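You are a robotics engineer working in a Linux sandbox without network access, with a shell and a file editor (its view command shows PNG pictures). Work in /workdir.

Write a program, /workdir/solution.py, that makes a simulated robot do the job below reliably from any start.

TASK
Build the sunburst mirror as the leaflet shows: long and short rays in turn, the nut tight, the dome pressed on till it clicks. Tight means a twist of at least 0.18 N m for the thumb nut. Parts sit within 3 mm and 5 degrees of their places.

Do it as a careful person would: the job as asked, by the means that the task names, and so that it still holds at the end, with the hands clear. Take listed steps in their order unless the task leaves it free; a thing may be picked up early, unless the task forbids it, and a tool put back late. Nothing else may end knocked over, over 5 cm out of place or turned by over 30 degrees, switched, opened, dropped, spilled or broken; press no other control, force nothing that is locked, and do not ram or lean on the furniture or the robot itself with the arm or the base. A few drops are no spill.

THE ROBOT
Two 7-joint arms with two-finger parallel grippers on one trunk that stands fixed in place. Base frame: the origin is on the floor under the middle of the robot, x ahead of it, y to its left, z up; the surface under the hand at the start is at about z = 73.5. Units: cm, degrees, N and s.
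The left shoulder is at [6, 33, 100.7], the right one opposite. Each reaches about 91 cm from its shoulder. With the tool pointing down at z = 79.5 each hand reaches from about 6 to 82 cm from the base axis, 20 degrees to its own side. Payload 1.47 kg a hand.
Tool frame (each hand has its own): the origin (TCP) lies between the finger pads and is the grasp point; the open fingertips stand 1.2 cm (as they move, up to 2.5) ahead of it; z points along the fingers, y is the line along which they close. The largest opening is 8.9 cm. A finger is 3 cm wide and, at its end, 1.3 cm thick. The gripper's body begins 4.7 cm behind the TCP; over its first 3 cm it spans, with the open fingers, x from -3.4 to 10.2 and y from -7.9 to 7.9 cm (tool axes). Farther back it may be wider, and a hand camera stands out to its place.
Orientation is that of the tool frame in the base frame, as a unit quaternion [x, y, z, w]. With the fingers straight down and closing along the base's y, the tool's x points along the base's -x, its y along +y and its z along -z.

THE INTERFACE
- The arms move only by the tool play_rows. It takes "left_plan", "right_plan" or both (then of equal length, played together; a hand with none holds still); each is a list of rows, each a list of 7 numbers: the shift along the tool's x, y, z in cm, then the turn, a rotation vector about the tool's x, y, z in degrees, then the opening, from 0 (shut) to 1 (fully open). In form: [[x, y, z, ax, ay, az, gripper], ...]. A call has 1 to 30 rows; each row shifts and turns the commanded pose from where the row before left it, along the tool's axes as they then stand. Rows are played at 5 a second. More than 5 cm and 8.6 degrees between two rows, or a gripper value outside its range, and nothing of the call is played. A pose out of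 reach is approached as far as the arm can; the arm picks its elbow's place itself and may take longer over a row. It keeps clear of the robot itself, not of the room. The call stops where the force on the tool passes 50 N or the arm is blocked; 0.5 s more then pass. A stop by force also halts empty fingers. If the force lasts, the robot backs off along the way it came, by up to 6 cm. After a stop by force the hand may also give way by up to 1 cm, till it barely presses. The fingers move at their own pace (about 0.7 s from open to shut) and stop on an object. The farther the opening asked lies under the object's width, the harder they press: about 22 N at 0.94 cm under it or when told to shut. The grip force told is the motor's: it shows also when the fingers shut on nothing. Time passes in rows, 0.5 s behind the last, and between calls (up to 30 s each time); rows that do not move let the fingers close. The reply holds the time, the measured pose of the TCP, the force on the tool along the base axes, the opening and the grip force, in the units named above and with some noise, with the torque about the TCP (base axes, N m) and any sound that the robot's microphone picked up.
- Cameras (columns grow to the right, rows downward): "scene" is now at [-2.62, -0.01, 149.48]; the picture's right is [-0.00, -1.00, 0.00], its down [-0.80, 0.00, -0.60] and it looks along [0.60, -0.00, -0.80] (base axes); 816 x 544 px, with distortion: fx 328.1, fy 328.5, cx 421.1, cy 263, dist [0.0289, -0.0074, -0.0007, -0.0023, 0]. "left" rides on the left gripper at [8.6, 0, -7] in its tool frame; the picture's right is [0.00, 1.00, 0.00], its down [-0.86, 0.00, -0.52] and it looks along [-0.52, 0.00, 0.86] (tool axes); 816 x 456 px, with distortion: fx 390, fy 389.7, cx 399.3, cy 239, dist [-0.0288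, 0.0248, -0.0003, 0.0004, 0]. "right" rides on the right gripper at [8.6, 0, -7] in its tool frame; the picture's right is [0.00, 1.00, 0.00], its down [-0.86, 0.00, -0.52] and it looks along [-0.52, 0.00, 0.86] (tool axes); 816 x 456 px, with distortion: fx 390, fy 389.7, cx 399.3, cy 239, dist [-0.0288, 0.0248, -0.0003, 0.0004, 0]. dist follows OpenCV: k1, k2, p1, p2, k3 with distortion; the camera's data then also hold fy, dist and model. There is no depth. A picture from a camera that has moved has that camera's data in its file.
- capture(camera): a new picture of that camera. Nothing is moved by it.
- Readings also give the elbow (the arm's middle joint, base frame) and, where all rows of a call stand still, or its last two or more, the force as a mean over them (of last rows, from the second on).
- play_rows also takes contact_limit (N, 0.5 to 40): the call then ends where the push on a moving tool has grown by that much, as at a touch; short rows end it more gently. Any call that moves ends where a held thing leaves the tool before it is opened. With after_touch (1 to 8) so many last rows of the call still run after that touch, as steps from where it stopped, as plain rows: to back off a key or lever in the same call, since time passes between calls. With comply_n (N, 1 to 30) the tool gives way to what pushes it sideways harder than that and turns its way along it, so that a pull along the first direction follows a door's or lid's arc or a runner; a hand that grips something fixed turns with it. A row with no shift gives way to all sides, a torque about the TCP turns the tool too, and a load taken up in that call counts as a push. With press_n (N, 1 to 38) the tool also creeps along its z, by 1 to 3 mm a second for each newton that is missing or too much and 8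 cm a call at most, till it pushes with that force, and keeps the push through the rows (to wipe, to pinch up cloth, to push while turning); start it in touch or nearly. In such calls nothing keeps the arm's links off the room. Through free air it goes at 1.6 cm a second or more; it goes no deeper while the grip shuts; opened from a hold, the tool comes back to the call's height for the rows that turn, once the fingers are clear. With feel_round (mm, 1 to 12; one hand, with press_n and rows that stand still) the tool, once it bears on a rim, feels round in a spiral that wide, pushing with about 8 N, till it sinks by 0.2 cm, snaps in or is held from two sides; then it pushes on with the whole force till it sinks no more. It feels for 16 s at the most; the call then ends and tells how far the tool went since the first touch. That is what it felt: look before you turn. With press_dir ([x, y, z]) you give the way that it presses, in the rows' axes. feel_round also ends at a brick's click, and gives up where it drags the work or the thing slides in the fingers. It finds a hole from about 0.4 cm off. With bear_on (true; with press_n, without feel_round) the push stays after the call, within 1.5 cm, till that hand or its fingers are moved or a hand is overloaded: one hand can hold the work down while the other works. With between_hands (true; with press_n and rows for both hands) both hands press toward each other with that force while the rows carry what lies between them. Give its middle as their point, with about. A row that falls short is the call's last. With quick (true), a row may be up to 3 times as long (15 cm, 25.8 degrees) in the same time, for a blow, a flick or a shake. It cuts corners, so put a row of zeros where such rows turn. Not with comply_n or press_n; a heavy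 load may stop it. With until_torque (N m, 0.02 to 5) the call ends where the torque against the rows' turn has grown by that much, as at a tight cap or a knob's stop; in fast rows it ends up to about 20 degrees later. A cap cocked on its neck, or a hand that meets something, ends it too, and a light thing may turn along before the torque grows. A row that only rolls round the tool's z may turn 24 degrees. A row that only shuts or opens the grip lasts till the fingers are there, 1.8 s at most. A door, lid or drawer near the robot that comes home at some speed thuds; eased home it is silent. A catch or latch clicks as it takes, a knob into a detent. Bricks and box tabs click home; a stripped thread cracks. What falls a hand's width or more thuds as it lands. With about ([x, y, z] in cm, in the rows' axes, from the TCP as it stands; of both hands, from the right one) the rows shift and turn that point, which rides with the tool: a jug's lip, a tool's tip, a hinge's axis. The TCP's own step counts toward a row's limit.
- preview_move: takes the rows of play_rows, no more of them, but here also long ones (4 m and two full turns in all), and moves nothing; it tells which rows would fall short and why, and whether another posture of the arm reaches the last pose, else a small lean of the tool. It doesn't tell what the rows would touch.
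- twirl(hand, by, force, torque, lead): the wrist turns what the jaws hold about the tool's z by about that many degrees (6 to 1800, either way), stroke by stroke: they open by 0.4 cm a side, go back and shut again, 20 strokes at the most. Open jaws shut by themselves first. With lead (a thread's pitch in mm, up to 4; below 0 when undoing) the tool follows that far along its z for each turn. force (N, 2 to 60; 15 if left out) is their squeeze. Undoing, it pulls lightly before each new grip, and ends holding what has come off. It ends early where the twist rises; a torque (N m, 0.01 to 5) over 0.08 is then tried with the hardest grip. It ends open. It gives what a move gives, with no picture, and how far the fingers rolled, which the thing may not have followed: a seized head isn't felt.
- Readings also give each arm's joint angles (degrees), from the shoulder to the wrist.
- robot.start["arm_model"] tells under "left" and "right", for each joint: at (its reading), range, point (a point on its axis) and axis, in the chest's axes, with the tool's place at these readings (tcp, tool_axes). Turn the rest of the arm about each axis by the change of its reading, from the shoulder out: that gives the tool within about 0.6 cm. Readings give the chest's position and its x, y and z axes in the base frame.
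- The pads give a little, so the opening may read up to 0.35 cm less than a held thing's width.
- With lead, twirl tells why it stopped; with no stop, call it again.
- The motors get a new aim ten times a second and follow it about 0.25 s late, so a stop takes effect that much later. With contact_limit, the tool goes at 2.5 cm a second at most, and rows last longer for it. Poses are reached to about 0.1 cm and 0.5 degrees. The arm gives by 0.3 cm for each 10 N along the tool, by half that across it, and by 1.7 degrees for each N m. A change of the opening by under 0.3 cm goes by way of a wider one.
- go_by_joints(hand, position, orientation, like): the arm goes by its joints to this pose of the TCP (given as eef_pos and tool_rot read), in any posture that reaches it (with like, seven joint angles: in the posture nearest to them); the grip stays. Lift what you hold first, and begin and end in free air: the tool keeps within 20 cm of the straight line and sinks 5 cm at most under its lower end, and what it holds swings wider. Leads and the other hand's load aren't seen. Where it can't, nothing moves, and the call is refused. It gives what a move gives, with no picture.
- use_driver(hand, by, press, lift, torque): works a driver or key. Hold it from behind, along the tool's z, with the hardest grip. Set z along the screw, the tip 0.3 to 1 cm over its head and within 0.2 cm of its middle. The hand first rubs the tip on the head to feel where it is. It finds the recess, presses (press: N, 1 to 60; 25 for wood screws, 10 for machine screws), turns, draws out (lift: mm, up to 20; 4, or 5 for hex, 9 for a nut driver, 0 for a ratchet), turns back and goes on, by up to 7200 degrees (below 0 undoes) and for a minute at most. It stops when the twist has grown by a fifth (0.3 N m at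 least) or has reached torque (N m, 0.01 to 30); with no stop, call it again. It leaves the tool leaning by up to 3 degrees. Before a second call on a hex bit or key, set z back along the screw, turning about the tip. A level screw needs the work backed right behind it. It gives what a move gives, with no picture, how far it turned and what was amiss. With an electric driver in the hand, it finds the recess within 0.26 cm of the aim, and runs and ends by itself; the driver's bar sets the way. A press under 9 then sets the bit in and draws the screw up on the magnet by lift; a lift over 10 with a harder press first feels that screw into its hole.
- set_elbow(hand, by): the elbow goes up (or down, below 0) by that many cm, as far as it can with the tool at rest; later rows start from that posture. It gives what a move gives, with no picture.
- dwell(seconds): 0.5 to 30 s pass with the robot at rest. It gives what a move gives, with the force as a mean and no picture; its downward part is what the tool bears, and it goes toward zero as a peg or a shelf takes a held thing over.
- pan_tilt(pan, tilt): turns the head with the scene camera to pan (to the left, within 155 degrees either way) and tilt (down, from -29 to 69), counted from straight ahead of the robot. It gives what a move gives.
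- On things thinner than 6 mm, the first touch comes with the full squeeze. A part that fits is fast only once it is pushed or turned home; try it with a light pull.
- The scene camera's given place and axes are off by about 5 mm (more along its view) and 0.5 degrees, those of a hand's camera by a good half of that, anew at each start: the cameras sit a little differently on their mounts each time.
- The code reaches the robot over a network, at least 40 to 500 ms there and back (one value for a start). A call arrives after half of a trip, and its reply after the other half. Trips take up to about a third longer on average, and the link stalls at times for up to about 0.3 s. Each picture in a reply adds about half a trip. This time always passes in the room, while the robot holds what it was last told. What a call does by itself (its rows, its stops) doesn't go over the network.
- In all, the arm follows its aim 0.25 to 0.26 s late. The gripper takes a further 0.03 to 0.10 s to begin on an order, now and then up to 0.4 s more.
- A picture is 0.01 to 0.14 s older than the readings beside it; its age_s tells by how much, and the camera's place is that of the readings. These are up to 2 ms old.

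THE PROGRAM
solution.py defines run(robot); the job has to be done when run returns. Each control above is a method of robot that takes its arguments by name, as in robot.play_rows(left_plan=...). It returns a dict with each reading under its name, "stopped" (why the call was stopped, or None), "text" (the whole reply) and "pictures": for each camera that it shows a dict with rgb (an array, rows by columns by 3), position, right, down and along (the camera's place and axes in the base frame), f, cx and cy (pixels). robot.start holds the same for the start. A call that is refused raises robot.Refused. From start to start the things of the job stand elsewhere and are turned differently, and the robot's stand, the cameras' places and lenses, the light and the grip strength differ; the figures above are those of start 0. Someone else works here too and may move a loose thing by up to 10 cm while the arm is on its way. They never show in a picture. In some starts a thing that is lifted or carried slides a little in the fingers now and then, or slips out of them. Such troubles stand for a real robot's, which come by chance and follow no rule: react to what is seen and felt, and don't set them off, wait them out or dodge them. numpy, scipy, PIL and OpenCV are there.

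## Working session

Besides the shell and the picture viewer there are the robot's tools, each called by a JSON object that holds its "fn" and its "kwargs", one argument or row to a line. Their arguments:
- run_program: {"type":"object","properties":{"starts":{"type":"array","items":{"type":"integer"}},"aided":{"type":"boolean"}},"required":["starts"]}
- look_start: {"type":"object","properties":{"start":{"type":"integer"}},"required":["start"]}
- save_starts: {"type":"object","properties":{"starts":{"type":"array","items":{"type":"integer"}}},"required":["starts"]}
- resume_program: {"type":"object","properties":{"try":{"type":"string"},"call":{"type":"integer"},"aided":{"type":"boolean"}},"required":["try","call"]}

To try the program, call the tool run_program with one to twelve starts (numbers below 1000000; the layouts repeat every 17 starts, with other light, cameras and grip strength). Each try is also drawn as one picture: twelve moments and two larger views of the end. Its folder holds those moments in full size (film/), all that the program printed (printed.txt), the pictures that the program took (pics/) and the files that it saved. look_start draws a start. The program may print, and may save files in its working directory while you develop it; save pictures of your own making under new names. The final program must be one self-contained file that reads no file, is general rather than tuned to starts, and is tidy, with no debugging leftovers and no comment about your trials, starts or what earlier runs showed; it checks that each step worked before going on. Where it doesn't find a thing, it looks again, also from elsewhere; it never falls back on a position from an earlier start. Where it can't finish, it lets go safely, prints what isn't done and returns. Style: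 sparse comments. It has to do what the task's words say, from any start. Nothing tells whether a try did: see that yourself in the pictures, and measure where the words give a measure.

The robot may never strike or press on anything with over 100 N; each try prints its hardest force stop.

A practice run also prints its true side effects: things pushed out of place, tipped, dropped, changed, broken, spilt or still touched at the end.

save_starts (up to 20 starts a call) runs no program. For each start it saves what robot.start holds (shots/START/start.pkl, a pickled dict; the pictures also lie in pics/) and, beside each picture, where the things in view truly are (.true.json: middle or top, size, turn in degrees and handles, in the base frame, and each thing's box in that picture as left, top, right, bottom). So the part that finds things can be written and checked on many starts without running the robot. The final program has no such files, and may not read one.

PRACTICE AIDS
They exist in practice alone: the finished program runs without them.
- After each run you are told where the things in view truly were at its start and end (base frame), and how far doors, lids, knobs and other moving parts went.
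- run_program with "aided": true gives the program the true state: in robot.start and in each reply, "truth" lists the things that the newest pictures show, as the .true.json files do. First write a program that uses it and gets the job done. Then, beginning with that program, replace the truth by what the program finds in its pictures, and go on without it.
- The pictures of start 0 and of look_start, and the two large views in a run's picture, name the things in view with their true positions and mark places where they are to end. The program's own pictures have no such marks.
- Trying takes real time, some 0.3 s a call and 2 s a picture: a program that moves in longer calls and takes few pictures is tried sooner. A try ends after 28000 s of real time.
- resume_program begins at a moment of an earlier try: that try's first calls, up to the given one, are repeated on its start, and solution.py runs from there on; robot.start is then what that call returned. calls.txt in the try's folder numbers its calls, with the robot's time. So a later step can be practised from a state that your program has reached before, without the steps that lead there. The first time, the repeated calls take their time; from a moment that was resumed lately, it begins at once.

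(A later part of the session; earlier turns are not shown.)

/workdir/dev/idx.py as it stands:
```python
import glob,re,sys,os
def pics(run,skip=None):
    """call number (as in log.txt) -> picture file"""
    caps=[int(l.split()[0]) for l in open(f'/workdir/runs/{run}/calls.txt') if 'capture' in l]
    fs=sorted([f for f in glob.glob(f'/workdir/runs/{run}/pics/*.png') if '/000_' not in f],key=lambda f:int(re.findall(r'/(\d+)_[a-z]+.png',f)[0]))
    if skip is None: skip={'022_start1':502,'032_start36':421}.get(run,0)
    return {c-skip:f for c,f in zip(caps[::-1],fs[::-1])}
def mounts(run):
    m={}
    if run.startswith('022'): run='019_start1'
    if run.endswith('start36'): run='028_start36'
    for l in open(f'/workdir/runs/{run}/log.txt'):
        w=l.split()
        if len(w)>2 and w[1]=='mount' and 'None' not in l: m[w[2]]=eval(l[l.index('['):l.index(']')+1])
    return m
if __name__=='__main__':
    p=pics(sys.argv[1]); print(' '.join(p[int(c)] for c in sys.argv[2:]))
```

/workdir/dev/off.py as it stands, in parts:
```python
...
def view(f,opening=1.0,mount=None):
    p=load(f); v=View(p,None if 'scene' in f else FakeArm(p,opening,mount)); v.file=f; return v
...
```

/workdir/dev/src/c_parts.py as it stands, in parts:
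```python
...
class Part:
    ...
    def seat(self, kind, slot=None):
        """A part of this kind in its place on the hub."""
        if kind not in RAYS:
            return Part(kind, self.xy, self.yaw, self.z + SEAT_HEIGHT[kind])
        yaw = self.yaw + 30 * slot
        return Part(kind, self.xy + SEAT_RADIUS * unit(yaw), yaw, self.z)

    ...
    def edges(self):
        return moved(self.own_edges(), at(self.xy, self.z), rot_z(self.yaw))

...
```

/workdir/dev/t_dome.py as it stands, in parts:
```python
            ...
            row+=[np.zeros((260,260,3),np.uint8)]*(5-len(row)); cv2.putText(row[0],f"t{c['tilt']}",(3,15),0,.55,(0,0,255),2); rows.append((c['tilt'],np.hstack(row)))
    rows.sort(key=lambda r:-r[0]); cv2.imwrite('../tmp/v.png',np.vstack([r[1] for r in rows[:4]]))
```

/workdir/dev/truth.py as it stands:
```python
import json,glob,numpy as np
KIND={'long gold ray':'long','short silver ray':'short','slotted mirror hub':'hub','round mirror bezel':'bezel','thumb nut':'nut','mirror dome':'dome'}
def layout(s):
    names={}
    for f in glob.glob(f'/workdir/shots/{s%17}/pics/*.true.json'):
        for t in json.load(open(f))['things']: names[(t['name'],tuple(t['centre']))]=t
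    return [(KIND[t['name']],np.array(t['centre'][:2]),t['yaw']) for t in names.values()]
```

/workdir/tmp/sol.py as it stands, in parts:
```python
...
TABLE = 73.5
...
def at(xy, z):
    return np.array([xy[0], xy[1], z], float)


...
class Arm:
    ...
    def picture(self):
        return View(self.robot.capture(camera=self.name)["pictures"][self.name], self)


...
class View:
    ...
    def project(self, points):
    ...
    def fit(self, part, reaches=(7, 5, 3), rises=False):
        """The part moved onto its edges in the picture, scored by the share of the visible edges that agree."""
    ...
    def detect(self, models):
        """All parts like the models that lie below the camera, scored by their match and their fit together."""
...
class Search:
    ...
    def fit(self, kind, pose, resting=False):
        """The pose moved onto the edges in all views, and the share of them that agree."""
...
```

{"fn": "run_program", "kwargs": {
  "starts": [126,127,128,129,130,131,132,133,134,135,140,141],
  "aided": false
}}

```text
start 126: the program ran to its end; ended at 2411 s after 933 calls; force stops 0; side effects: none; picture: runs/038_start126/film.png
truly, at the start (base frame, cm): slotted mirror hub middle [44.4, 19.3, 74.9], turned 94.0 degrees; long gold ray middle [52.8, 60.9, 74.2], turned -169.0 degrees; short silver ray middle [56.4, 20.6, 74.2], turned -53.0 degrees; long gold ray middle [35.3, 34.1, 74.2], turned 18.0 degrees; short silver ray middle [37.5, -22.1, 74.2], turned -118.0 degrees; long gold ray middle [32.1, 23.7, 74.2], turned 74.0 degrees; short silver ray middle [30.1, -17.5, 74.2], turned 74.0 degrees; long gold ray middle [55.6, 32.3, 74.2], turned -125.0 degrees; short silver ray middle [42.3, 0.3, 74.2], turned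 -171.0 degrees; long gold ray middle [53.2, 44.7, 74.2], turned 7.0 degrees; short silver ray middle [37.9, 6.5, 74.2], turned -2.0 degrees; long gold ray middle [51.4, 50.9, 74.2], turned 173.0 degrees; short silver ray middle [55.4, -10.3, 74.2], turned 112.0 degrees; round mirror bezel middle [35.5, 53.6, 74.2], turned 103.0 degrees; thumb nut middle [50.6, -25.9, 74.1], turned -155.0 degrees; mirror dome middle [55.1, 5.5, 74.6], turned 111.0 degrees
truly, at the end (base frame, cm): slotted mirror hub middle [50.4, -12.9, 74.9], turned 38.0 degrees; long gold ray middle [51.6, -21.4, 74.2], turned -81.0 degrees; short silver ray middle [52.9, -6.4, 74.2], turned 69.0 degrees; long gold ray middle [58.3, -16.0, 74.2], turned -21.0 degrees; short silver ray middle [54.7, -18.3, 74.2], turned -51.0 degrees; long gold ray middle [49.0, -4.4, 74.2], turned 100.0 degrees; short silver ray middle [43.5, -13.9, 74.2], turned -171.0 degrees; long gold ray middle [57.0, -7.5, 74.2], turned 40.0 degrees; short silver ray middle [46.0, -7.5, 74.2], turned 130.0 degrees; long gold ray middle [43.7, -18.3, 74.2], turned -140.0 degrees; short silver ray middle [47.8, -19.4, 74.2], turned -111.0 degrees; long gold ray middle [42.4, -9.8, 74.2], turned 160.0 degrees; short silver ray middle [57.2, -11.8, 74.2], turned 9.0 degrees; round mirror bezel middle [50.3, -12.9, 75.6], turned -7.0 degrees; mirror dome middle [50.4, -12.9, 76.6], turned 44.0 degrees; silver mirror tile middle [32.8, -43.1, 74.2], turned 86.0 degrees
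the long has been moved
the long is not where it was
the dome is not on the stud

start 127: the program ran to its end; ended at 1268 s after 608 calls; force stops 0; side effects: none; picture: runs/038_start127/film.png
truly, at the start (base frame, cm): slotted mirror hub middle [44.0, 3.0, 74.9], turned -90.0 degrees; long gold ray middle [42.3, 17.0, 74.2], turned -67.0 degrees; short silver ray middle [39.2, -8.9, 74.2], turned -3.0 degrees; long gold ray middle [37.7, 43.8, 74.2], turned -63.0 degrees; short silver ray middle [34.5, -41.2, 74.2], turned 45.0 degrees; long gold ray middle [34.8, 26.8, 74.2], turned 170.0 degrees; short silver ray middle [44.9, -34.5, 74.2], turned -10.0 degrees; long gold ray middle [57.0, 19.6, 74.2], turned -176.0 degrees; short silver ray middle [55.5, -37.6, 74.2], turned -15.0 degrees; long gold ray middle [31.9, 9.8, 74.2], turned 140.0 degrees; short silver ray middle [48.2, -13.8, 74.2], turned 9.0 degrees; long gold ray middle [57.1, -5.6, 74.2], turned 89.0 degrees; short silver ray middle [38.1, -25.5, 74.2], turned 12.0 degrees; round mirror bezel middle [60.1, 31.0, 74.2], turned 14.0 degrees; thumb nut middle [33.4, -15.2, 74.1], turned 115.0 degrees; mirror dome middle [47.7, -23.7, 74.6], turned -14.0 degrees
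truly, at the end (base frame, cm): slotted mirror hub middle [43.9, 3.8, 74.9], turned -92.0 degrees; long gold ray middle [39.8, 11.3, 74.2], turned 119.0 degrees; short silver ray middle [43.7, -3.2, 74.2], turned -92.0 degrees; long gold ray middle [52.4, 3.6, 74.2], turned -1.0 degrees; short silver ray middle [37.7, 0.5, 74.2], turned -152.0 degrees; long gold ray middle [39.4, -3.5, 74.2], turned -121.0 degrees; short silver ray middle [44.0, 10.7, 74.2], turned 89.0 degrees; long gold ray middle [48.3, 11.1, 74.2], turned 59.0 degrees; short silver ray middle [50.0, 7.1, 74.2], turned 29.0 degrees; long gold ray middle [35.3, 3.9, 74.2], turned -180.0 degrees; short silver ray middle [49.8, 0.1, 74.2], turned -32.0 degrees; long gold ray middle [47.9, -3.8, 74.2], turned -62.0 degrees; short silver ray middle [37.9, 7.5, 74.2], turned 149.0 degrees; round mirror bezel middle [43.9, 3.8, 75.6], turned -24.0 degrees; mirror dome middle [43.9, 3.8, 76.6], turned 14.0 degrees; black mirror tile middle [32.8, -49.8, 74.2], turned 80.0 degrees

start 128: the program ran to its end; ended at 1680 s after 768 calls; force stops 0; side effects: none; picture: runs/038_start128/film.png
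truly, at the start (base frame, cm): slotted mirror hub middle [59.8, 19.4, 74.9], turned 8.0 degrees; long gold ray middle [50.6, 33.5, 74.2], turned -168.0 degrees; short silver ray middle [51.6, 8.6, 74.2], turned 159.0 degrees; long gold ray middle [53.0, 41.2, 74.2], turned -20.0 degrees; short silver ray middle [45.0, -8.2, 74.2], turned -27.0 degrees; long gold ray middle [66.9, 44.9, 74.2], turned 136.0 degrees; short silver ray middle [56.1, -25.1, 74.2], turned -79.0 degrees; long gold ray middle [71.4, 35.4, 74.2], turned 12.0 degrees; short silver ray middle [57.6, -13.9, 74.2], turned -179.0 degrees; long gold ray middle [84.3, 40.4, 74.2], turned -72.0 degrees; short silver ray middle [69.8, 8.4, 74.2], turned -74.0 degrees; long gold ray middle [78.9, 17.3, 74.2], turned -89.0 degrees; short silver ray middle [65.8, -20.2, 74.2], turned -157.0 degrees; round mirror bezel middle [57.9, 57.3, 74.2], turned 169.0 degrees; thumb nut middle [55.9, -8.9, 74.1], turned -69.0 degrees; mirror dome middle [54.7, -2.2, 74.6], turned 8.0 degrees
truly, at the end (base frame, cm): slotted mirror hub middle [54.3, 3.3, 74.9], turned 11.0 degrees; long gold ray middle [52.6, 11.6, 74.2], turned 103.0 degrees; short silver ray middle [49.7, 8.5, 74.2], turned 132.0 degrees; long gold ray middle [60.7, 8.8, 74.2], turned 41.0 degrees; short silver ray middle [47.4, 1.9, 74.2], turned -168.0 degrees; long gold ray middle [46.1, 6.0, 74.2], turned 163.0 degrees; short silver ray middle [61.1, 4.5, 74.2], turned 11.0 degrees; long gold ray middle [62.4, 0.4, 74.2], turned -19.0 degrees; short silver ray middle [58.8, -2.1, 74.2], turned -49.0 degrees; long gold ray middle [55.9, -5.2, 74.2], turned -79.0 degrees; short silver ray middle [56.5, 9.8, 74.2], turned 71.0 degrees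; long gold ray middle [47.9, -2.4, 74.2], turned -138.0 degrees; short silver ray middle [52.0, -3.4, 74.2], turned -109.0 degrees; round mirror bezel middle [54.3, 3.2, 75.6], turned 124.0 degrees; mirror dome middle [54.3, 3.3, 76.6], turned 67.0 degrees; silver mirror tile middle [47.8, -48.1, 74.2], turned 86.0 degrees
the fingers missed the long

start 129: the program ran to its end; ended at 1355 s after 645 calls; force stops 0; side effects: none; picture: runs/038_start129/film.png
truly, at the start (base frame, cm): slotted mirror hub middle [55.2, 1.1, 74.9], turned 76.0 degrees; long gold ray middle [37.6, 7.7, 74.2], turned -107.0 degrees; short silver ray middle [44.3, -18.6, 74.2], turned -46.0 degrees; long gold ray middle [49.1, 22.7, 74.2], turned -5.0 degrees; short silver ray middle [36.7, -45.5, 74.2], turned 33.0 degrees; long gold ray middle [43.1, 27.1, 74.2], turned 2.0 degrees; short silver ray middle [38.9, -28.7, 74.2], turned -92.0 degrees; long gold ray middle [76.4, 11.3, 74.2], turned -89.0 degrees; short silver ray middle [58.1, -24.1, 74.2], turned 32.0 degrees; long gold ray middle [49.3, 13.4, 74.2], turned 3.0 degrees; short silver ray middle [54.4, -15.5, 74.2], turned 43.0 degrees; long gold ray middle [38.3, 37.4, 74.2], turned -122.0 degrees; short silver ray middle [55.2, -45.7, 74.2], turned -36.0 degrees; round mirror bezel middle [50.8, 37.8, 74.2], turned -29.0 degrees; thumb nut middle [62.8, -10.2, 74.1], turned -23.0 degrees; mirror dome middle [48.6, -35.4, 74.6], turned -156.0 degrees
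truly, at the end (base frame, cm): slotted mirror hub middle [52.9, 2.1, 74.9], turned 77.0 degrees; long gold ray middle [46.5, 7.8, 74.2], turned 139.0 degrees; short silver ray middle [48.2, -3.1, 74.2], turned -132.0 degrees; long gold ray middle [61.1, 4.7, 74.2], turned 18.0 degrees; short silver ray middle [57.6, 7.2, 74.2], turned 48.0 degrees; long gold ray middle [51.1, -6.3, 74.2], turned -102.0 degrees; short silver ray middle [46.1, 3.6, 74.2], turned 169.0 degrees; long gold ray middle [59.2, -3.7, 74.2], turned -43.0 degrees; short silver ray middle [59.7, 0.5, 74.2], turned -13.0 degrees; long gold ray middle [54.7, 10.5, 74.2], turned 79.0 degrees; short silver ray middle [55.0, -4.6, 74.2], turned -73.0 degrees; long gold ray middle [44.8, -0.5, 74.2], turned -162.0 degrees; short silver ray middle [50.8, 8.7, 74.2], turned 109.0 degrees; round mirror bezel middle [52.9, 2.1, 75.6], turned -61.0 degrees; mirror dome middle [52.9, 2.1, 76.6], turned -119.0 degrees; black mirror tile middle [37.8, -54.8, 74.2], turned 80.0 degrees

start 130: the program ran to its end; ended at 1504 s after 670 calls; force stops 0; side effects: none; picture: runs/038_start130/film.png
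truly, at the start (base frame, cm): slotted mirror hub middle [42.5, 7.8, 74.9], turned -108.0 degrees; long gold ray middle [52.9, 44.2, 74.2], turned 95.0 degrees; short silver ray middle [44.6, -27.7, 74.2], turned 73.0 degrees; long gold ray middle [54.9, 20.2, 74.2], turned -24.0 degrees; short silver ray middle [57.9, -16.9, 74.2], turned -27.0 degrees; long gold ray middle [53.6, 2.7, 74.2], turned 77.0 degrees; short silver ray middle [39.5, -20.6, 74.2], turned -177.0 degrees; long gold ray middle [41.3, 27.3, 74.2], turned 68.0 degrees; short silver ray middle [40.9, -7.2, 74.2], turned 151.0 degrees; long gold ray middle [67.4, 26.7, 74.2], turned 45.0 degrees; short silver ray middle [60.2, -37.3, 74.2], turned -56.0 degrees; long gold ray middle [62.7, 46.7, 74.2], turned -102.0 degrees; short silver ray middle [36.8, -29.4, 74.2], turned -48.0 degrees; round mirror bezel middle [40.7, 41.6, 74.2], turned 159.0 degrees; thumb nut middle [64.1, -27.4, 74.1], turned 122.0 degrees; mirror dome middle [61.9, 7.6, 74.6], turned -82.0 degrees
truly, at the end (base frame, cm): slotted mirror hub middle [42.5, 7.1, 74.9], turned -108.0 degrees; long gold ray middle [45.0, 15.2, 74.2], turned 73.0 degrees; short silver ray middle [41.0, 13.8, 74.2], turned 103.0 degrees; long gold ray middle [50.8, 8.9, 74.2], turned 13.0 degrees; short silver ray middle [49.1, 4.9, 74.2], turned -17.0 degrees; long gold ray middle [48.3, 0.7, 74.2], turned -48.0 degrees; short silver ray middle [37.4, 2.4, 74.2], turned -138.0 degrees; long gold ray middle [36.7, 13.4, 74.2], turned 133.0 degrees; short silver ray middle [35.9, 9.2, 74.2], turned 163.0 degrees; long gold ray middle [39.9, -1.1, 74.2], turned -107.0 degrees; short silver ray middle [47.6, 11.7, 74.2], turned 43.0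 degrees; long gold ray middle [34.2, 5.1, 74.2], turned -166.0 degrees; short silver ray middle [44.0, 0.3, 74.2], turned -78.0 degrees; round mirror bezel middle [42.6, 7.0, 75.6], turned 105.0 degrees; mirror dome middle [42.5, 7.1, 76.6], turned -88.0 degrees; black mirror tile middle [37.8, -44.8, 74.2], turned 80.0 degrees
the fingers missed the short
the nut doesn't come tight

start 131: the program ran to its end; ended at 1260 s after 588 calls; force stops 0; side effects: none; picture: runs/038_start131/film.png
truly, at the start (base frame, cm): slotted mirror hub middle [50.9, 9.5, 74.9], turned -88.0 degrees; long gold ray middle [47.9, 21.1, 74.2], turned -26.0 degrees; short silver ray middle [55.4, 0.6, 74.2], turned -5.0 degrees; long gold ray middle [41.5, 8.2, 74.2], turned -83.0 degrees; short silver ray middle [44.3, -5.3, 74.2], turned 7.0 degrees; long gold ray middle [44.5, 30.5, 74.2], turned -164.0 degrees; short silver ray middle [64.2, -3.1, 74.2], turned 98.0 degrees; long gold ray middle [70.0, 24.7, 74.2], turned 119.0 degrees; short silver ray middle [53.6, -20.1, 74.2], turned -87.0 degrees; long gold ray middle [60.5, 27.2, 74.2], turned 129.0 degrees; short silver ray middle [62.0, 12.0, 74.2], turned 93.0 degrees; long gold ray middle [69.3, 37.7, 74.2], turned -79.0 degrees; short silver ray middle [61.6, -13.2, 74.2], turned -93.0 degrees; round mirror bezel middle [49.5, 43.0, 74.2], turned 23.0 degrees; thumb nut middle [64.1, -25.5, 74.1], turned -129.0 degrees; mirror dome middle [48.1, -29.4, 74.6], turned -67.0 degrees
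truly, at the end (base frame, cm): slotted mirror hub middle [50.7, 9.7, 74.9], turned -90.0 degrees; long gold ray middle [50.5, 18.3, 74.2], turned 92.0 degrees; short silver ray middle [54.2, 3.7, 74.2], turned -59.0 degrees; long gold ray middle [43.4, 5.3, 74.2], turned -148.0 degrees; short silver ray middle [47.3, 3.7, 74.2], turned -118.0 degrees; long gold ray middle [43.2, 13.9, 74.2], turned 151.0 degrees; short silver ray middle [43.7, 9.6, 74.2], turned -179.0 degrees; long gold ray middle [58.0, 14.0, 74.2], turned 30.0 degrees; short silver ray middle [57.6, 9.8, 74.2], turned 1.0 degrees; long gold ray middle [58.1, 5.5, 74.2], turned -29.0 degrees; short silver ray middle [54.1, 15.8, 74.2], turned 62.0 degrees; long gold ray middle [50.8, 1.2, 74.2], turned -89.0 degrees; short silver ray middle [47.1, 15.7, 74.2], turned 121.0 degrees; round mirror bezel middle [50.7, 9.7, 75.6], turned -17.0 degrees; mirror dome middle [50.7, 9.7, 76.6], turned -23.0 degrees; black mirror tile middle [42.8, -44.8, 74.2], turned 80.0 degrees

start 132: the program ran to its end; ended at 1896 s after 788 calls; force stops 0; side effects: none; picture: runs/038_start132/film.png
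truly, at the start (base frame, cm): slotted mirror hub middle [58.1, 3.9, 74.9], turned 127.0 degrees; long gold ray middle [49.9, 21.8, 74.2], turned 129.0 degrees; short silver ray middle [50.8, -26.1, 74.2], turned -57.0 degrees; long gold ray middle [44.3, 34.6, 74.2], turned -170.0 degrees; short silver ray middle [44.9, 9.4, 74.2], turned 97.0 degrees; long gold ray middle [50.0, 43.2, 74.2], turned -173.0 degrees; short silver ray middle [43.0, -36.8, 74.2], turned 166.0 degrees; long gold ray middle [60.8, 21.0, 74.2], turned 129.0 degrees; short silver ray middle [59.7, -32.8, 74.2], turned 150.0 degrees; long gold ray middle [69.1, 31.2, 74.2], turned 29.0 degrees; short silver ray middle [62.5, -11.9, 74.2], turned 81.0 degrees; long gold ray middle [69.0, 11.5, 74.2], turned -96.0 degrees; short silver ray middle [49.9, -8.3, 74.2], turned 12.0 degrees; round mirror bezel middle [67.0, 48.6, 74.2], turned -71.0 degrees; thumb nut middle [41.7, -20.0, 74.1], turned -3.0 degrees; mirror dome middle [56.8, -15.5, 74.6], turned -92.0 degrees
truly, at the end (base frame, cm): slotted mirror hub middle [54.1, 4.0, 74.9], turned 128.0 degrees; long gold ray middle [52.8, 12.4, 74.2], turned 100.0 degrees; short silver ray middle [58.4, -1.5, 74.2], turned -51.0 degrees; long gold ray middle [60.8, 9.2, 74.2], turned 39.0 degrees; short silver ray middle [49.8, 9.4, 74.2], turned 128.0 degrees; long gold ray middle [46.1, 7.1, 74.2], turned 159.0 degrees; short silver ray middle [60.9, 4.9, 74.2], turned 9.0 degrees; long gold ray middle [47.3, -1.4, 74.2], turned -141.0 degrees; short silver ray middle [51.5, -2.5, 74.2], turned -111.0 degrees; long gold ray middle [55.3, -4.5, 74.2], turned -82.0 degrees; short silver ray middle [56.6, 10.4, 74.2], turned 68.0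 degrees; long gold ray middle [62.0, 0.8, 74.2], turned -22.0 degrees; short silver ray middle [47.2, 3.0, 74.2], turned -172.0 degrees; round mirror bezel middle [54.1, 3.9, 75.6], turned -119.0 degrees; mirror dome middle [54.1, 4.0, 76.6], turned 22.0 degrees; black mirror tile middle [42.8, -44.8, 74.2], turned 80.0 degrees
the left arm was stopped in row 17 (left hand): the held thing left the tool; the commanded pose is now the measured one
the right arm was stopped in row 16 (right hand): the held thing left the tool; the commanded pose is now the measured one

start 133: the program ran to its end; ended at 2165 s after 955 calls; force stops 0; side effects: none; picture: runs/038_start133/film.png
truly, at the start (base frame, cm): slotted mirror hub middle [36.7, 9.8, 74.9], turned -12.0 degrees; long gold ray middle [38.5, 26.5, 74.2], turned -140.0 degrees; short silver ray middle [38.4, -3.1, 74.2], turned 20.0 degrees; long gold ray middle [60.2, 14.5, 74.2], turned 25.0 degrees; short silver ray middle [39.5, -16.8, 74.2], turned 85.0 degrees; long gold ray middle [29.7, 33.2, 74.2], turned 91.0 degrees; short silver ray middle [55.9, -7.0, 74.2], turned -15.0 degrees; long gold ray middle [49.0, 16.7, 74.2], turned -73.0 degrees; short silver ray middle [49.9, 7.8, 74.2], turned -16.0 degrees; long gold ray middle [67.6, 36.0, 74.2], turned 174.0 degrees; short silver ray middle [57.9, -29.1, 74.2], turned 36.0 degrees; long gold ray middle [64.3, 25.2, 74.2], turned 87.0 degrees; short silver ray middle [43.8, -28.8, 74.2], turned 160.0 degrees; round mirror bezel middle [39.0, 46.0, 74.2], turned 91.0 degrees; thumb nut middle [47.2, -1.5, 74.1], turned -59.0 degrees; mirror dome middle [32.5, -18.6, 74.6], turned -4.0 degrees
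truly, at the end (base frame, cm): slotted mirror hub middle [51.1, -7.1, 74.9], turned 79.0 degrees; long gold ray middle [43.0, -10.0, 74.2], turned -160.0 degrees; short silver ray middle [44.3, -5.8, 74.2], turned 170.0 degrees; long gold ray middle [52.7, 1.2, 74.2], turned 79.0 degrees; short silver ray middle [53.4, -13.7, 74.2], turned -70.0 degrees; long gold ray middle [49.5, -15.6, 74.2], turned -100.0 degrees; short silver ray middle [55.7, -1.9, 74.2], turned 49.0 degrees; long gold ray middle [44.6, -1.6, 74.2], turned 140.0 degrees; short silver ray middle [46.5, -12.4, 74.2], turned -131.0 degrees; long gold ray middle [59.2, -4.4, 74.2], turned 19.0 degrees; short silver ray middle [48.8, -0.6, 74.2], turned 110.0 degrees; long gold ray middle [57.6, -12.7, 74.2], turned -40.0 degrees; short silver ray middle [57.9, -8.5, 74.2], turned -11.0 degrees; round mirror bezel middle [51.1, -7.2, 75.6], turned 132.0 degrees; mirror dome middle [51.1, -7.1, 76.6], turned -173.0 degrees; black mirror tile middle [32.8, -44.8, 74.2], turned 80.0 degrees
the fingers missed the nut
the right arm was stopped in row 16 (right hand): the held thing left the tool; the commanded pose is now the measured one
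the long is not where it was
the nut doesn't come tight
the dome is not on the stud

start 134: the program ran to its end; ended at 1291 s after 609 calls; force stops 0; side effects: none; picture: runs/038_start134/film.png
truly, at the start (base frame, cm): slotted mirror hub middle [56.0, 1.8, 74.9], turned 166.0 degrees; long gold ray middle [53.9, 17.4, 74.2], turned -45.0 degrees; short silver ray middle [39.2, -7.0, 74.2], turned -82.0 degrees; long gold ray middle [48.9, 25.9, 74.2], turned -10.0 degrees; short silver ray middle [68.5, -33.0, 74.2], turned 37.0 degrees; long gold ray middle [47.9, 50.1, 74.2], turned -48.0 degrees; short silver ray middle [52.7, -15.4, 74.2], turned -109.0 degrees; long gold ray middle [72.2, 14.1, 74.2], turned -95.0 degrees; short silver ray middle [63.4, -24.3, 74.2], turned 75.0 degrees; long gold ray middle [46.1, 33.5, 74.2], turned 156.0 degrees; short silver ray middle [67.2, -7.1, 74.2], turned 91.0 degrees; long gold ray middle [42.6, 9.9, 74.2], turned 46.0 degrees; short silver ray middle [46.0, -25.4, 74.2], turned -87.0 degrees; round mirror bezel middle [65.8, 40.5, 74.2], turned -43.0 degrees; thumb nut middle [56.2, -32.3, 74.1], turned -167.0 degrees; mirror dome middle [49.1, -34.7, 74.6], turned 150.0 degrees
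truly, at the end (base frame, cm): slotted mirror hub middle [56.2, 1.9, 74.9], turned 164.0 degrees; long gold ray middle [47.9, -0.2, 74.2], turned -165.0 degrees; short silver ray middle [51.2, -2.9, 74.2], turned -136.0 degrees; long gold ray middle [58.6, 10.1, 74.2], turned 74.0 degrees; short silver ray middle [61.2, 6.7, 74.2], turned 44.0 degrees; long gold ray middle [62.1, -4.3, 74.2], turned -46.0 degrees; short silver ray middle [49.5, 3.9, 74.2], turned 163.0 degrees; long gold ray middle [64.5, 4.0, 74.2], turned 14.0 degrees; short silver ray middle [62.9, 0.0, 74.2], turned -16.0 degrees; long gold ray middle [53.8, -6.3, 74.2], turned -106.0 degrees; short silver ray middle [57.8, -4.8, 74.2], turned -76.0 degrees; long gold ray middle [50.3, 8.2, 74.2], turned 133.0 degrees; short silver ray middle [54.5, 8.7, 74.2], turned 104.0 degrees; round mirror bezel middle [56.2, 1.9, 75.6], turned -79.0 degrees; mirror dome middle [56.2, 1.9, 76.6], turned -175.0 degrees; black mirror tile middle [42.8, -49.8, 74.2], turned 80.0 degrees

start 135: the program ran to its end; ended at 1472 s after 752 calls; force stops 0; side effects: none; picture: runs/038_start135/film.png
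truly, at the start (base frame, cm): slotted mirror hub middle [51.9, 9.5, 74.9], turned -6.0 degrees; long gold ray middle [48.4, 26.1, 74.2], turned -168.0 degrees; short silver ray middle [57.8, -12.1, 74.2], turned 150.0 degrees; long gold ray middle [62.6, 27.6, 74.2], turned -5.0 degrees; short silver ray middle [66.9, -7.4, 74.2], turned -75.0 degrees; long gold ray middle [41.4, 11.7, 74.2], turned 86.0 degrees; short silver ray middle [41.9, -1.8, 74.2], turned 105.0 degrees; long gold ray middle [67.2, 13.4, 74.2], turned 49.0 degrees; short silver ray middle [48.0, -39.6, 74.2], turned -94.0 degrees; long gold ray middle [69.7, 5.2, 74.2], turned 174.0 degrees; short silver ray middle [65.1, -34.3, 74.2], turned -65.0 degrees; long gold ray middle [53.5, 38.9, 74.2], turned -135.0 degrees; short silver ray middle [55.9, -23.0, 74.2], turned -179.0 degrees; round mirror bezel middle [68.7, 42.1, 74.2], turned -5.0 degrees; thumb nut middle [48.8, -3.2, 74.1], turned -141.0 degrees; mirror dome middle [48.8, -29.4, 74.6], turned -66.0 degrees
truly, at the end (base frame, cm): slotted mirror hub middle [49.5, 6.9, 74.9], turned -7.0 degrees; long gold ray middle [46.0, 14.7, 74.2], turned 115.0 degrees; short silver ray middle [43.9, 11.0, 74.2], turned 144.0 degrees; long gold ray middle [54.5, 13.8, 74.2], turned 54.0 degrees; short silver ray middle [55.0, 2.8, 74.2], turned -36.0 degrees; long gold ray middle [58.0, 6.0, 74.2], turned -5.0 degrees; short silver ray middle [43.1, 4.1, 74.2], turned -156.0 degrees; long gold ray middle [44.4, 0.0, 74.2], turned -125.0 degrees; short silver ray middle [50.3, 13.8, 74.2], turned 84.0 degrees; long gold ray middle [52.9, -0.9, 74.2], turned -66.0 degrees; short silver ray middle [55.8, 9.7, 74.2], turned 24.0 degrees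; long gold ray middle [41.0, 7.8, 74.2], turned 174.0 degrees; short silver ray middle [48.7, 0.0, 74.2], turned -95.0 degrees; round mirror bezel middle [49.5, 6.8, 75.6], turned -48.0 degrees; mirror dome middle [49.5, 6.9, 76.6], turned -23.0 degrees; black mirror tile middle [42.8, -49.8, 74.2], turned 80.0 degrees
the fingers missed the short

start 140: the program ran to its end; ended at 1611 s after 743 calls; force stops 0; side effects: none; picture: runs/038_start140/film.png
truly, at the start (base frame, cm): slotted mirror hub middle [65.8, 11.2, 74.9], turned -87.0 degrees; long gold ray middle [76.8, 29.2, 74.2], turned -74.0 degrees; short silver ray middle [78.4, 15.9, 74.2], turned -99.0 degrees; long gold ray middle [68.8, 26.4, 74.2], turned 103.0 degrees; short silver ray middle [54.1, -2.0, 74.2], turned 95.0 degrees; long gold ray middle [64.9, 36.8, 74.2], turned 159.0 degrees; short silver ray middle [72.9, 0.2, 74.2], turned -158.0 degrees; long gold ray middle [53.9, 22.1, 74.2], turned 80.0 degrees; short silver ray middle [73.6, -14.5, 74.2], turned -85.0 degrees; long gold ray middle [62.7, 55.7, 74.2], turned 30.0 degrees; short silver ray middle [59.6, -4.5, 74.2], turned 58.0 degrees; long gold ray middle [50.4, 41.6, 74.2], turned 122.0 degrees; short silver ray middle [61.3, -20.0, 74.2], turned 16.0 degrees; round mirror bezel middle [77.2, 49.9, 74.2], turned -69.0 degrees; thumb nut middle [51.4, -16.1, 74.1], turned 22.0 degrees; mirror dome middle [69.9, -23.8, 74.6], turned -173.0 degrees
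truly, at the end (base frame, cm): slotted mirror hub middle [57.6, -0.3, 74.9], turned -89.0 degrees; long gold ray middle [53.5, -7.9, 74.2], turned -118.0 degrees; short silver ray middle [63.5, 3.3, 74.2], turned 32.0 degrees; long gold ray middle [49.1, -0.6, 74.2], turned -178.0 degrees; short silver ray middle [51.7, -4.0, 74.2], turned -148.0 degrees; long gold ray middle [61.6, 7.2, 74.2], turned 62.0 degrees; short silver ray middle [51.5, 3.0, 74.2], turned 152.0 degrees; long gold ray middle [53.1, 6.9, 74.2], turned 123.0 degrees; short silver ray middle [57.4, 6.6, 74.2], turned 93.0 degrees; long gold ray middle [62.0, -7.6, 74.2], turned -59.0 degrees; short silver ray middle [63.7, -3.7, 74.2], turned -29.0 degrees; long gold ray middle [66.1, -0.1, 74.2], turned 2.0 degrees; short silver ray middle [57.8, -7.3, 74.2], turned -89.0 degrees; round mirror bezel middle [57.6, -0.4, 75.6], turned -118.0 degrees; mirror dome middle [57.6, -0.3, 76.6], turned -155.0 degrees; silver mirror tile middle [52.8, -48.1, 74.2], turned 86.0 degrees

start 141: the program ran to its end; ended at 1420 s after 682 calls; force stops 0; side effects: none; picture: runs/038_start141/film.png
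truly, at the start (base frame, cm): slotted mirror hub middle [55.7, 5.2, 74.9], turned 84.0 degrees; long gold ray middle [38.4, -20.4, 74.2], turned -86.0 degrees; short silver ray middle [45.8, -4.6, 74.2], turned 88.0 degrees; long gold ray middle [32.1, 7.7, 74.2], turned 150.0 degrees; short silver ray middle [40.2, -35.3, 74.2], turned 24.0 degrees; long gold ray middle [38.7, 26.7, 74.2], turned 1.0 degrees; short silver ray middle [30.6, -25.8, 74.2], turned 88.0 degrees; long gold ray middle [49.2, 14.4, 74.2], turned -3.0 degrees; short silver ray middle [36.7, -6.8, 74.2], turned 90.0 degrees; long gold ray middle [52.7, 30.2, 74.2], turned -4.0 degrees; short silver ray middle [53.6, -16.9, 74.2], turned -49.0 degrees; long gold ray middle [51.2, 22.0, 74.2], turned 178.0 degrees; short silver ray middle [66.8, -47.7, 74.2], turned 166.0 degrees; round mirror bezel middle [34.1, 37.9, 74.2], turned 124.0 degrees; thumb nut middle [35.3, -47.9, 74.1], turned -118.0 degrees; mirror dome middle [50.9, -27.7, 74.6], turned -136.0 degrees
truly, at the end (base frame, cm): slotted mirror hub middle [46.4, 4.7, 74.9], turned 80.0 degrees; long gold ray middle [40.9, -2.0, 74.2], turned -129.0 degrees; short silver ray middle [39.8, 2.2, 74.2], turned -159.0 degrees; long gold ray middle [37.9, 6.0, 74.2], turned 171.0 degrees; short silver ray middle [51.7, 0.2, 74.2], turned -40.0 degrees; long gold ray middle [54.8, 3.2, 74.2], turned -9.0 degrees; short silver ray middle [47.5, 11.5, 74.2], turned 82.0 degrees; long gold ray middle [51.8, 11.3, 74.2], turned 52.0 degrees; short silver ray middle [41.0, 9.1, 74.2], turned 141.0 degrees; long gold ray middle [49.3, -3.4, 74.2], turned -70.0 degrees; short silver ray middle [45.2, -2.2, 74.2], turned -100.0 degrees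; long gold ray middle [43.3, 12.6, 74.2], turned 111.0 degrees; short silver ray middle [52.9, 7.1, 74.2], turned 21.0 degrees; round mirror bezel middle [46.3, 4.6, 75.6], turned 70.0 degrees; mirror dome middle [46.4, 4.7, 76.6], turned -93.0 degrees; black mirror tile middle [32.8, -54.8, 74.2], turned 80.0 degrees
the nut doesn't come tight
```

```bash
cd /workdir; python3 - <<'EOF'
import sys; sys.path.insert(0,'dev')
import idx
for s,a in ((126,690),(133,820)):
    run=f'038_start{s}'; P=idx.pics(run)
    L=[l.split() for l in open(f'runs/{run}/calls.txt') if l[0].isdigit()]
    t=[float(l[1]) for l in L]
    print(s,' '.join((f"\n{L[i][0]}[{P[int(L[i][0])].split('/')[-1][:-4]} t{t[i]:.0f}]" if L[i][3]=='capture' else f"{t[i]-t[i-1]:.1f}{'' if L[i][3]=='play_rows' else L[i][3][:2].upper()}") for i in range(a,len(L))))
EOF
```

```text
126 1.2 1.2 3.4 1.6 2.3 2.0 3.1 
698[757_right t1690] 2.4 1.8 6.4 
702[761_right t1701] 4.2 
704[764_right t1706] 4.4 
706[766_right t1710] 4.4 
708[768_right t1715] 4.3 
710[770_right t1720] 14.8 2.3GO 2.0 5.0 2.0 1.2 2.7 2.3 2.0 5.4 
721[781_left t1760] 2.9 1.2 1.2 1.1 2.6 1.7 2.0 1.9 3.6 
731[791_left t1779] 4.4 
733[793_left t1784] 4.2 
735[795_left t1788] 4.5 
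737[797_left t1794] 4.2 
739[800_left t1798] 29.9 1.4 2.1GO 1.9 5.6 2.1 1.2 1.2 2.8 2.1 2.1 4.0 
752[813_right t1855] 3.2 1.4 1.3 2.3 1.6 2.0 1.8 5.1 
761[822_right t1874] 4.2 
763[824_right t1879] 4.4 
765[826_right t1884] 4.3 
767[828_right t1889] 4.2 
769[831_right t1894] 13.5 6.5 2.0 1.1 1.2 1.2 2.8 2.2 1.9 3.7 
780[842_right t1930] 2.7 1.2 1.2 1.3 1.8 1.6 1.9 1.8 5.3 
790[852_right t1950] 4.2 
792[854_right t1954] 4.5 
794[856_right t1959] 4.3 
796[858_right t1964] 4.5 
798[860_right t1969] 28.9 1.3GO 1.9 4.6 2.0 1.2 1.3 2.8 2.1 2.0 3.6 
810[873_right t2021] 3.9 1.2 1.2 1.8 1.6 2.1 1.8 5.1 
819[882_right t2040] 4.3 
821[884_right t2045] 4.3 
823[886_right t2050] 4.4 
825[888_right t2055] 4.2 
827[890_right t2059] 20.8 1.4GO 1.8 4.5 2.0 2.8 1.9 1.9 4.5 
837[900_right t2101] 9.8 1.3 1.2 1.2 1.5 1.7 2.1 1.7 5.1 
847[911_right t2127] 4.4 
849[913_right t2132] 4.3 
851[915_right t2137] 4.3 
853[917_right t2142] 4.3 
855[919_right t2147] 32.0 6.4 2.1 1.1 1.3 1.3 2.9 1.8 1.9 4.0 
866[930_right t2202] 4.0 1.3 2.7 1.6 2.0 1.8 5.4 
874[938_right t2222] 4.3 
876[941_right t2226] 4.3 
878[943_right t2231] 4.2 
880[945_right t2236] 4.5 
882[947_right t2241] 31.0 1.7GO 2.0 6.0 2.0 1.2 1.3 1.2 2.7 2.2 1.9 6.0 
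895[960_left t2301] 3.3 1.1 3.2 1.7 2.0 1.8 4.0 
903[968_left t2318] 4.3 
905[970_left t2323] 4.3 
907[972_left t2328] 4.2 
909[974_left t2332] 4.6 
911[976_left t2338] 20.7 6.4 
914[980_left t2365] 3.3 1.2 2.7 2.1 2.0 4.1 
921[987_left t2381] 3.5 1.2 1.1 1.3 3.6 2.3 1.6 1.9 3.2 
931[997_left t2401] 7.7 1.7GO
133 0.9 0.9 2.5 1.5 1.8 4.1 
827[888_right t1830] 2.6 0.9 1.0 0.9 1.9 3.5 1.4 1.7 2.9 
837[899_right t1847] 2.0 1.6 6.1 
841[903_right t1856] 4.1 
843[905_right t1861] 3.8 
845[907_right t1865] 3.9 
847[909_right t1869] 3.9 
849[911_right t1873] 10.8 6.0 1.7 2.5 1.5 1.7 3.4 
857[919_right t1901] 2.4 0.9 2.1 1.3 1.7 1.5 4.8 
865[927_right t1916] 3.9 
867[929_right t1920] 3.8 
869[931_right t1924] 3.8 
871[933_right t1928] 4.0 
873[935_right t1932] 25.0 5.9 1.7 0.9 0.9 0.9 2.6 1.9 1.7 3.8 
884[947_right t1978] 4.0 0.9 1.0 0.9 2.1 1.3 1.7 1.5 4.7 
894[957_right t1996] 3.8 
896[959_right t2000] 3.9 
898[961_right t2004] 3.9 
900[963_right t2008] 3.8 
902[965_right t2012] 15.8 6.0 1.7 0.9 2.6 1.8 1.7 4.0 
911[974_right t2047] 9.0 0.9 0.9 0.9 3.4 1.3 1.7 1.5 5.4 
921[985_right t2072] 4.1 
923[987_right t2077] 3.9 
925[989_right t2081] 4.0 
927[991_right t2085] 3.9 
929[993_right t2089] 25.5 1.5GO 1.7 5.2 
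934[998_left t2123] 3.2 0.9 1.0 0.9 2.5 1.6 1.8 3.7 
943[1007_left t2139] 3.3 1.0 0.9 0.9 2.1 2.6 1.3 1.8 2.9 
953[1017_left t2156] 7.4 1.0GO
```

View /workdir/runs/038_start126/film.png

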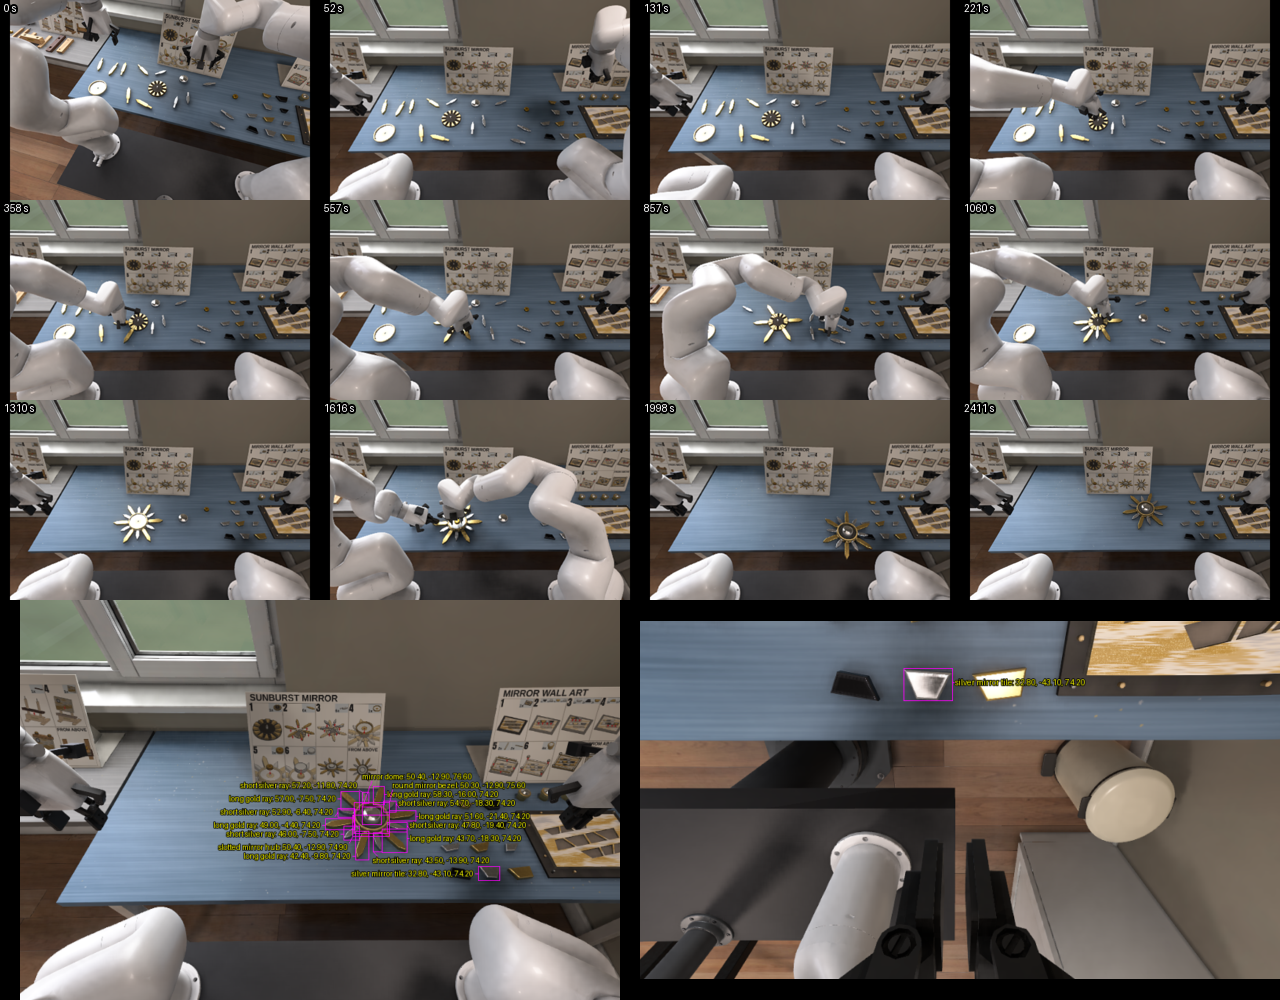

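```bash
cd /workdir/dev; cat > t_check.py <<'EOF'
from off import *
import idx, re, sol
sol.note=lambda *a,**k:None
def hubmodel(run):
    P=idx.pics(run); fs=[P[k] for k in sorted(P)]
    return fs
def last_check(run,f=None):
    fs=hubmodel(run); f=f or fs[-1]
    v=view(f,6.25); v.arm.calibrated=5
    best=None
    for first in ('long','short'):
        m=Part('hub',np.zeros(2),slots={s:(first if s%2==0 else {'long':'short','short':'long'}[first]) for s in range(12)},stack=['bezel','nut','dome'])
        for h in v.detect([m]):
            if best is None or h.score>best.score: best=h
    if best is None: return print(run,'no hub')
    p=v.fit(best.seat('dome'),(10,6,4,3))
    print(run,f.split('/')[-1],'hub',np.round(best.xy,1),round(best.score,2),'dome',round(p.score,2),np.round(p.xy-best.xy,2))
    return v,best,p
if __name__=='__main__':
    ims=[]
    for run,f in (('038_start126','757_right'),('038_start133','899_right'),('038_start126','997_left'),('038_start127',None)):
        v,h,p=last_check(run,f and f'../runs/{run}/pics/{f}.png')
        im=v.picture['rgb'][...,::-1].copy()
        for part,c in ((h.seat('dome'),(0,255,0)),(p,(0,0,255))):
            for u in v.project(part.edges()[:,:3]): cv2.circle(im,tuple(np.round(u).astype(int)),1,c,-1)
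        u=v.project(at(h.xy,TABLE+3)).astype(int); ims.append(cv2.resize(cv2.getRectSubPix(im,(400,300),(float(u[0]),float(u[1]))),None,fx=1.5,fy=1.5))
    cv2.imwrite('../tmp/v.png',np.vstack([np.hstack(ims[:2]),np.hstack(ims[2:])]))
    for d in sorted(glob.glob('../runs/03[078]_*')): last_check(d.split('/')[-1])
EOF
python3 t_check.py
```

```text
038_start126 no hubTraceback (most recent call last):
  File "/workdir/dev/t_check.py", line 22, in <module>
    v,h,p=last_check(run,f and f'../runs/{run}/pics/{f}.png')
    ^^^^^
TypeError: cannot unpack non-iterable NoneType object
```

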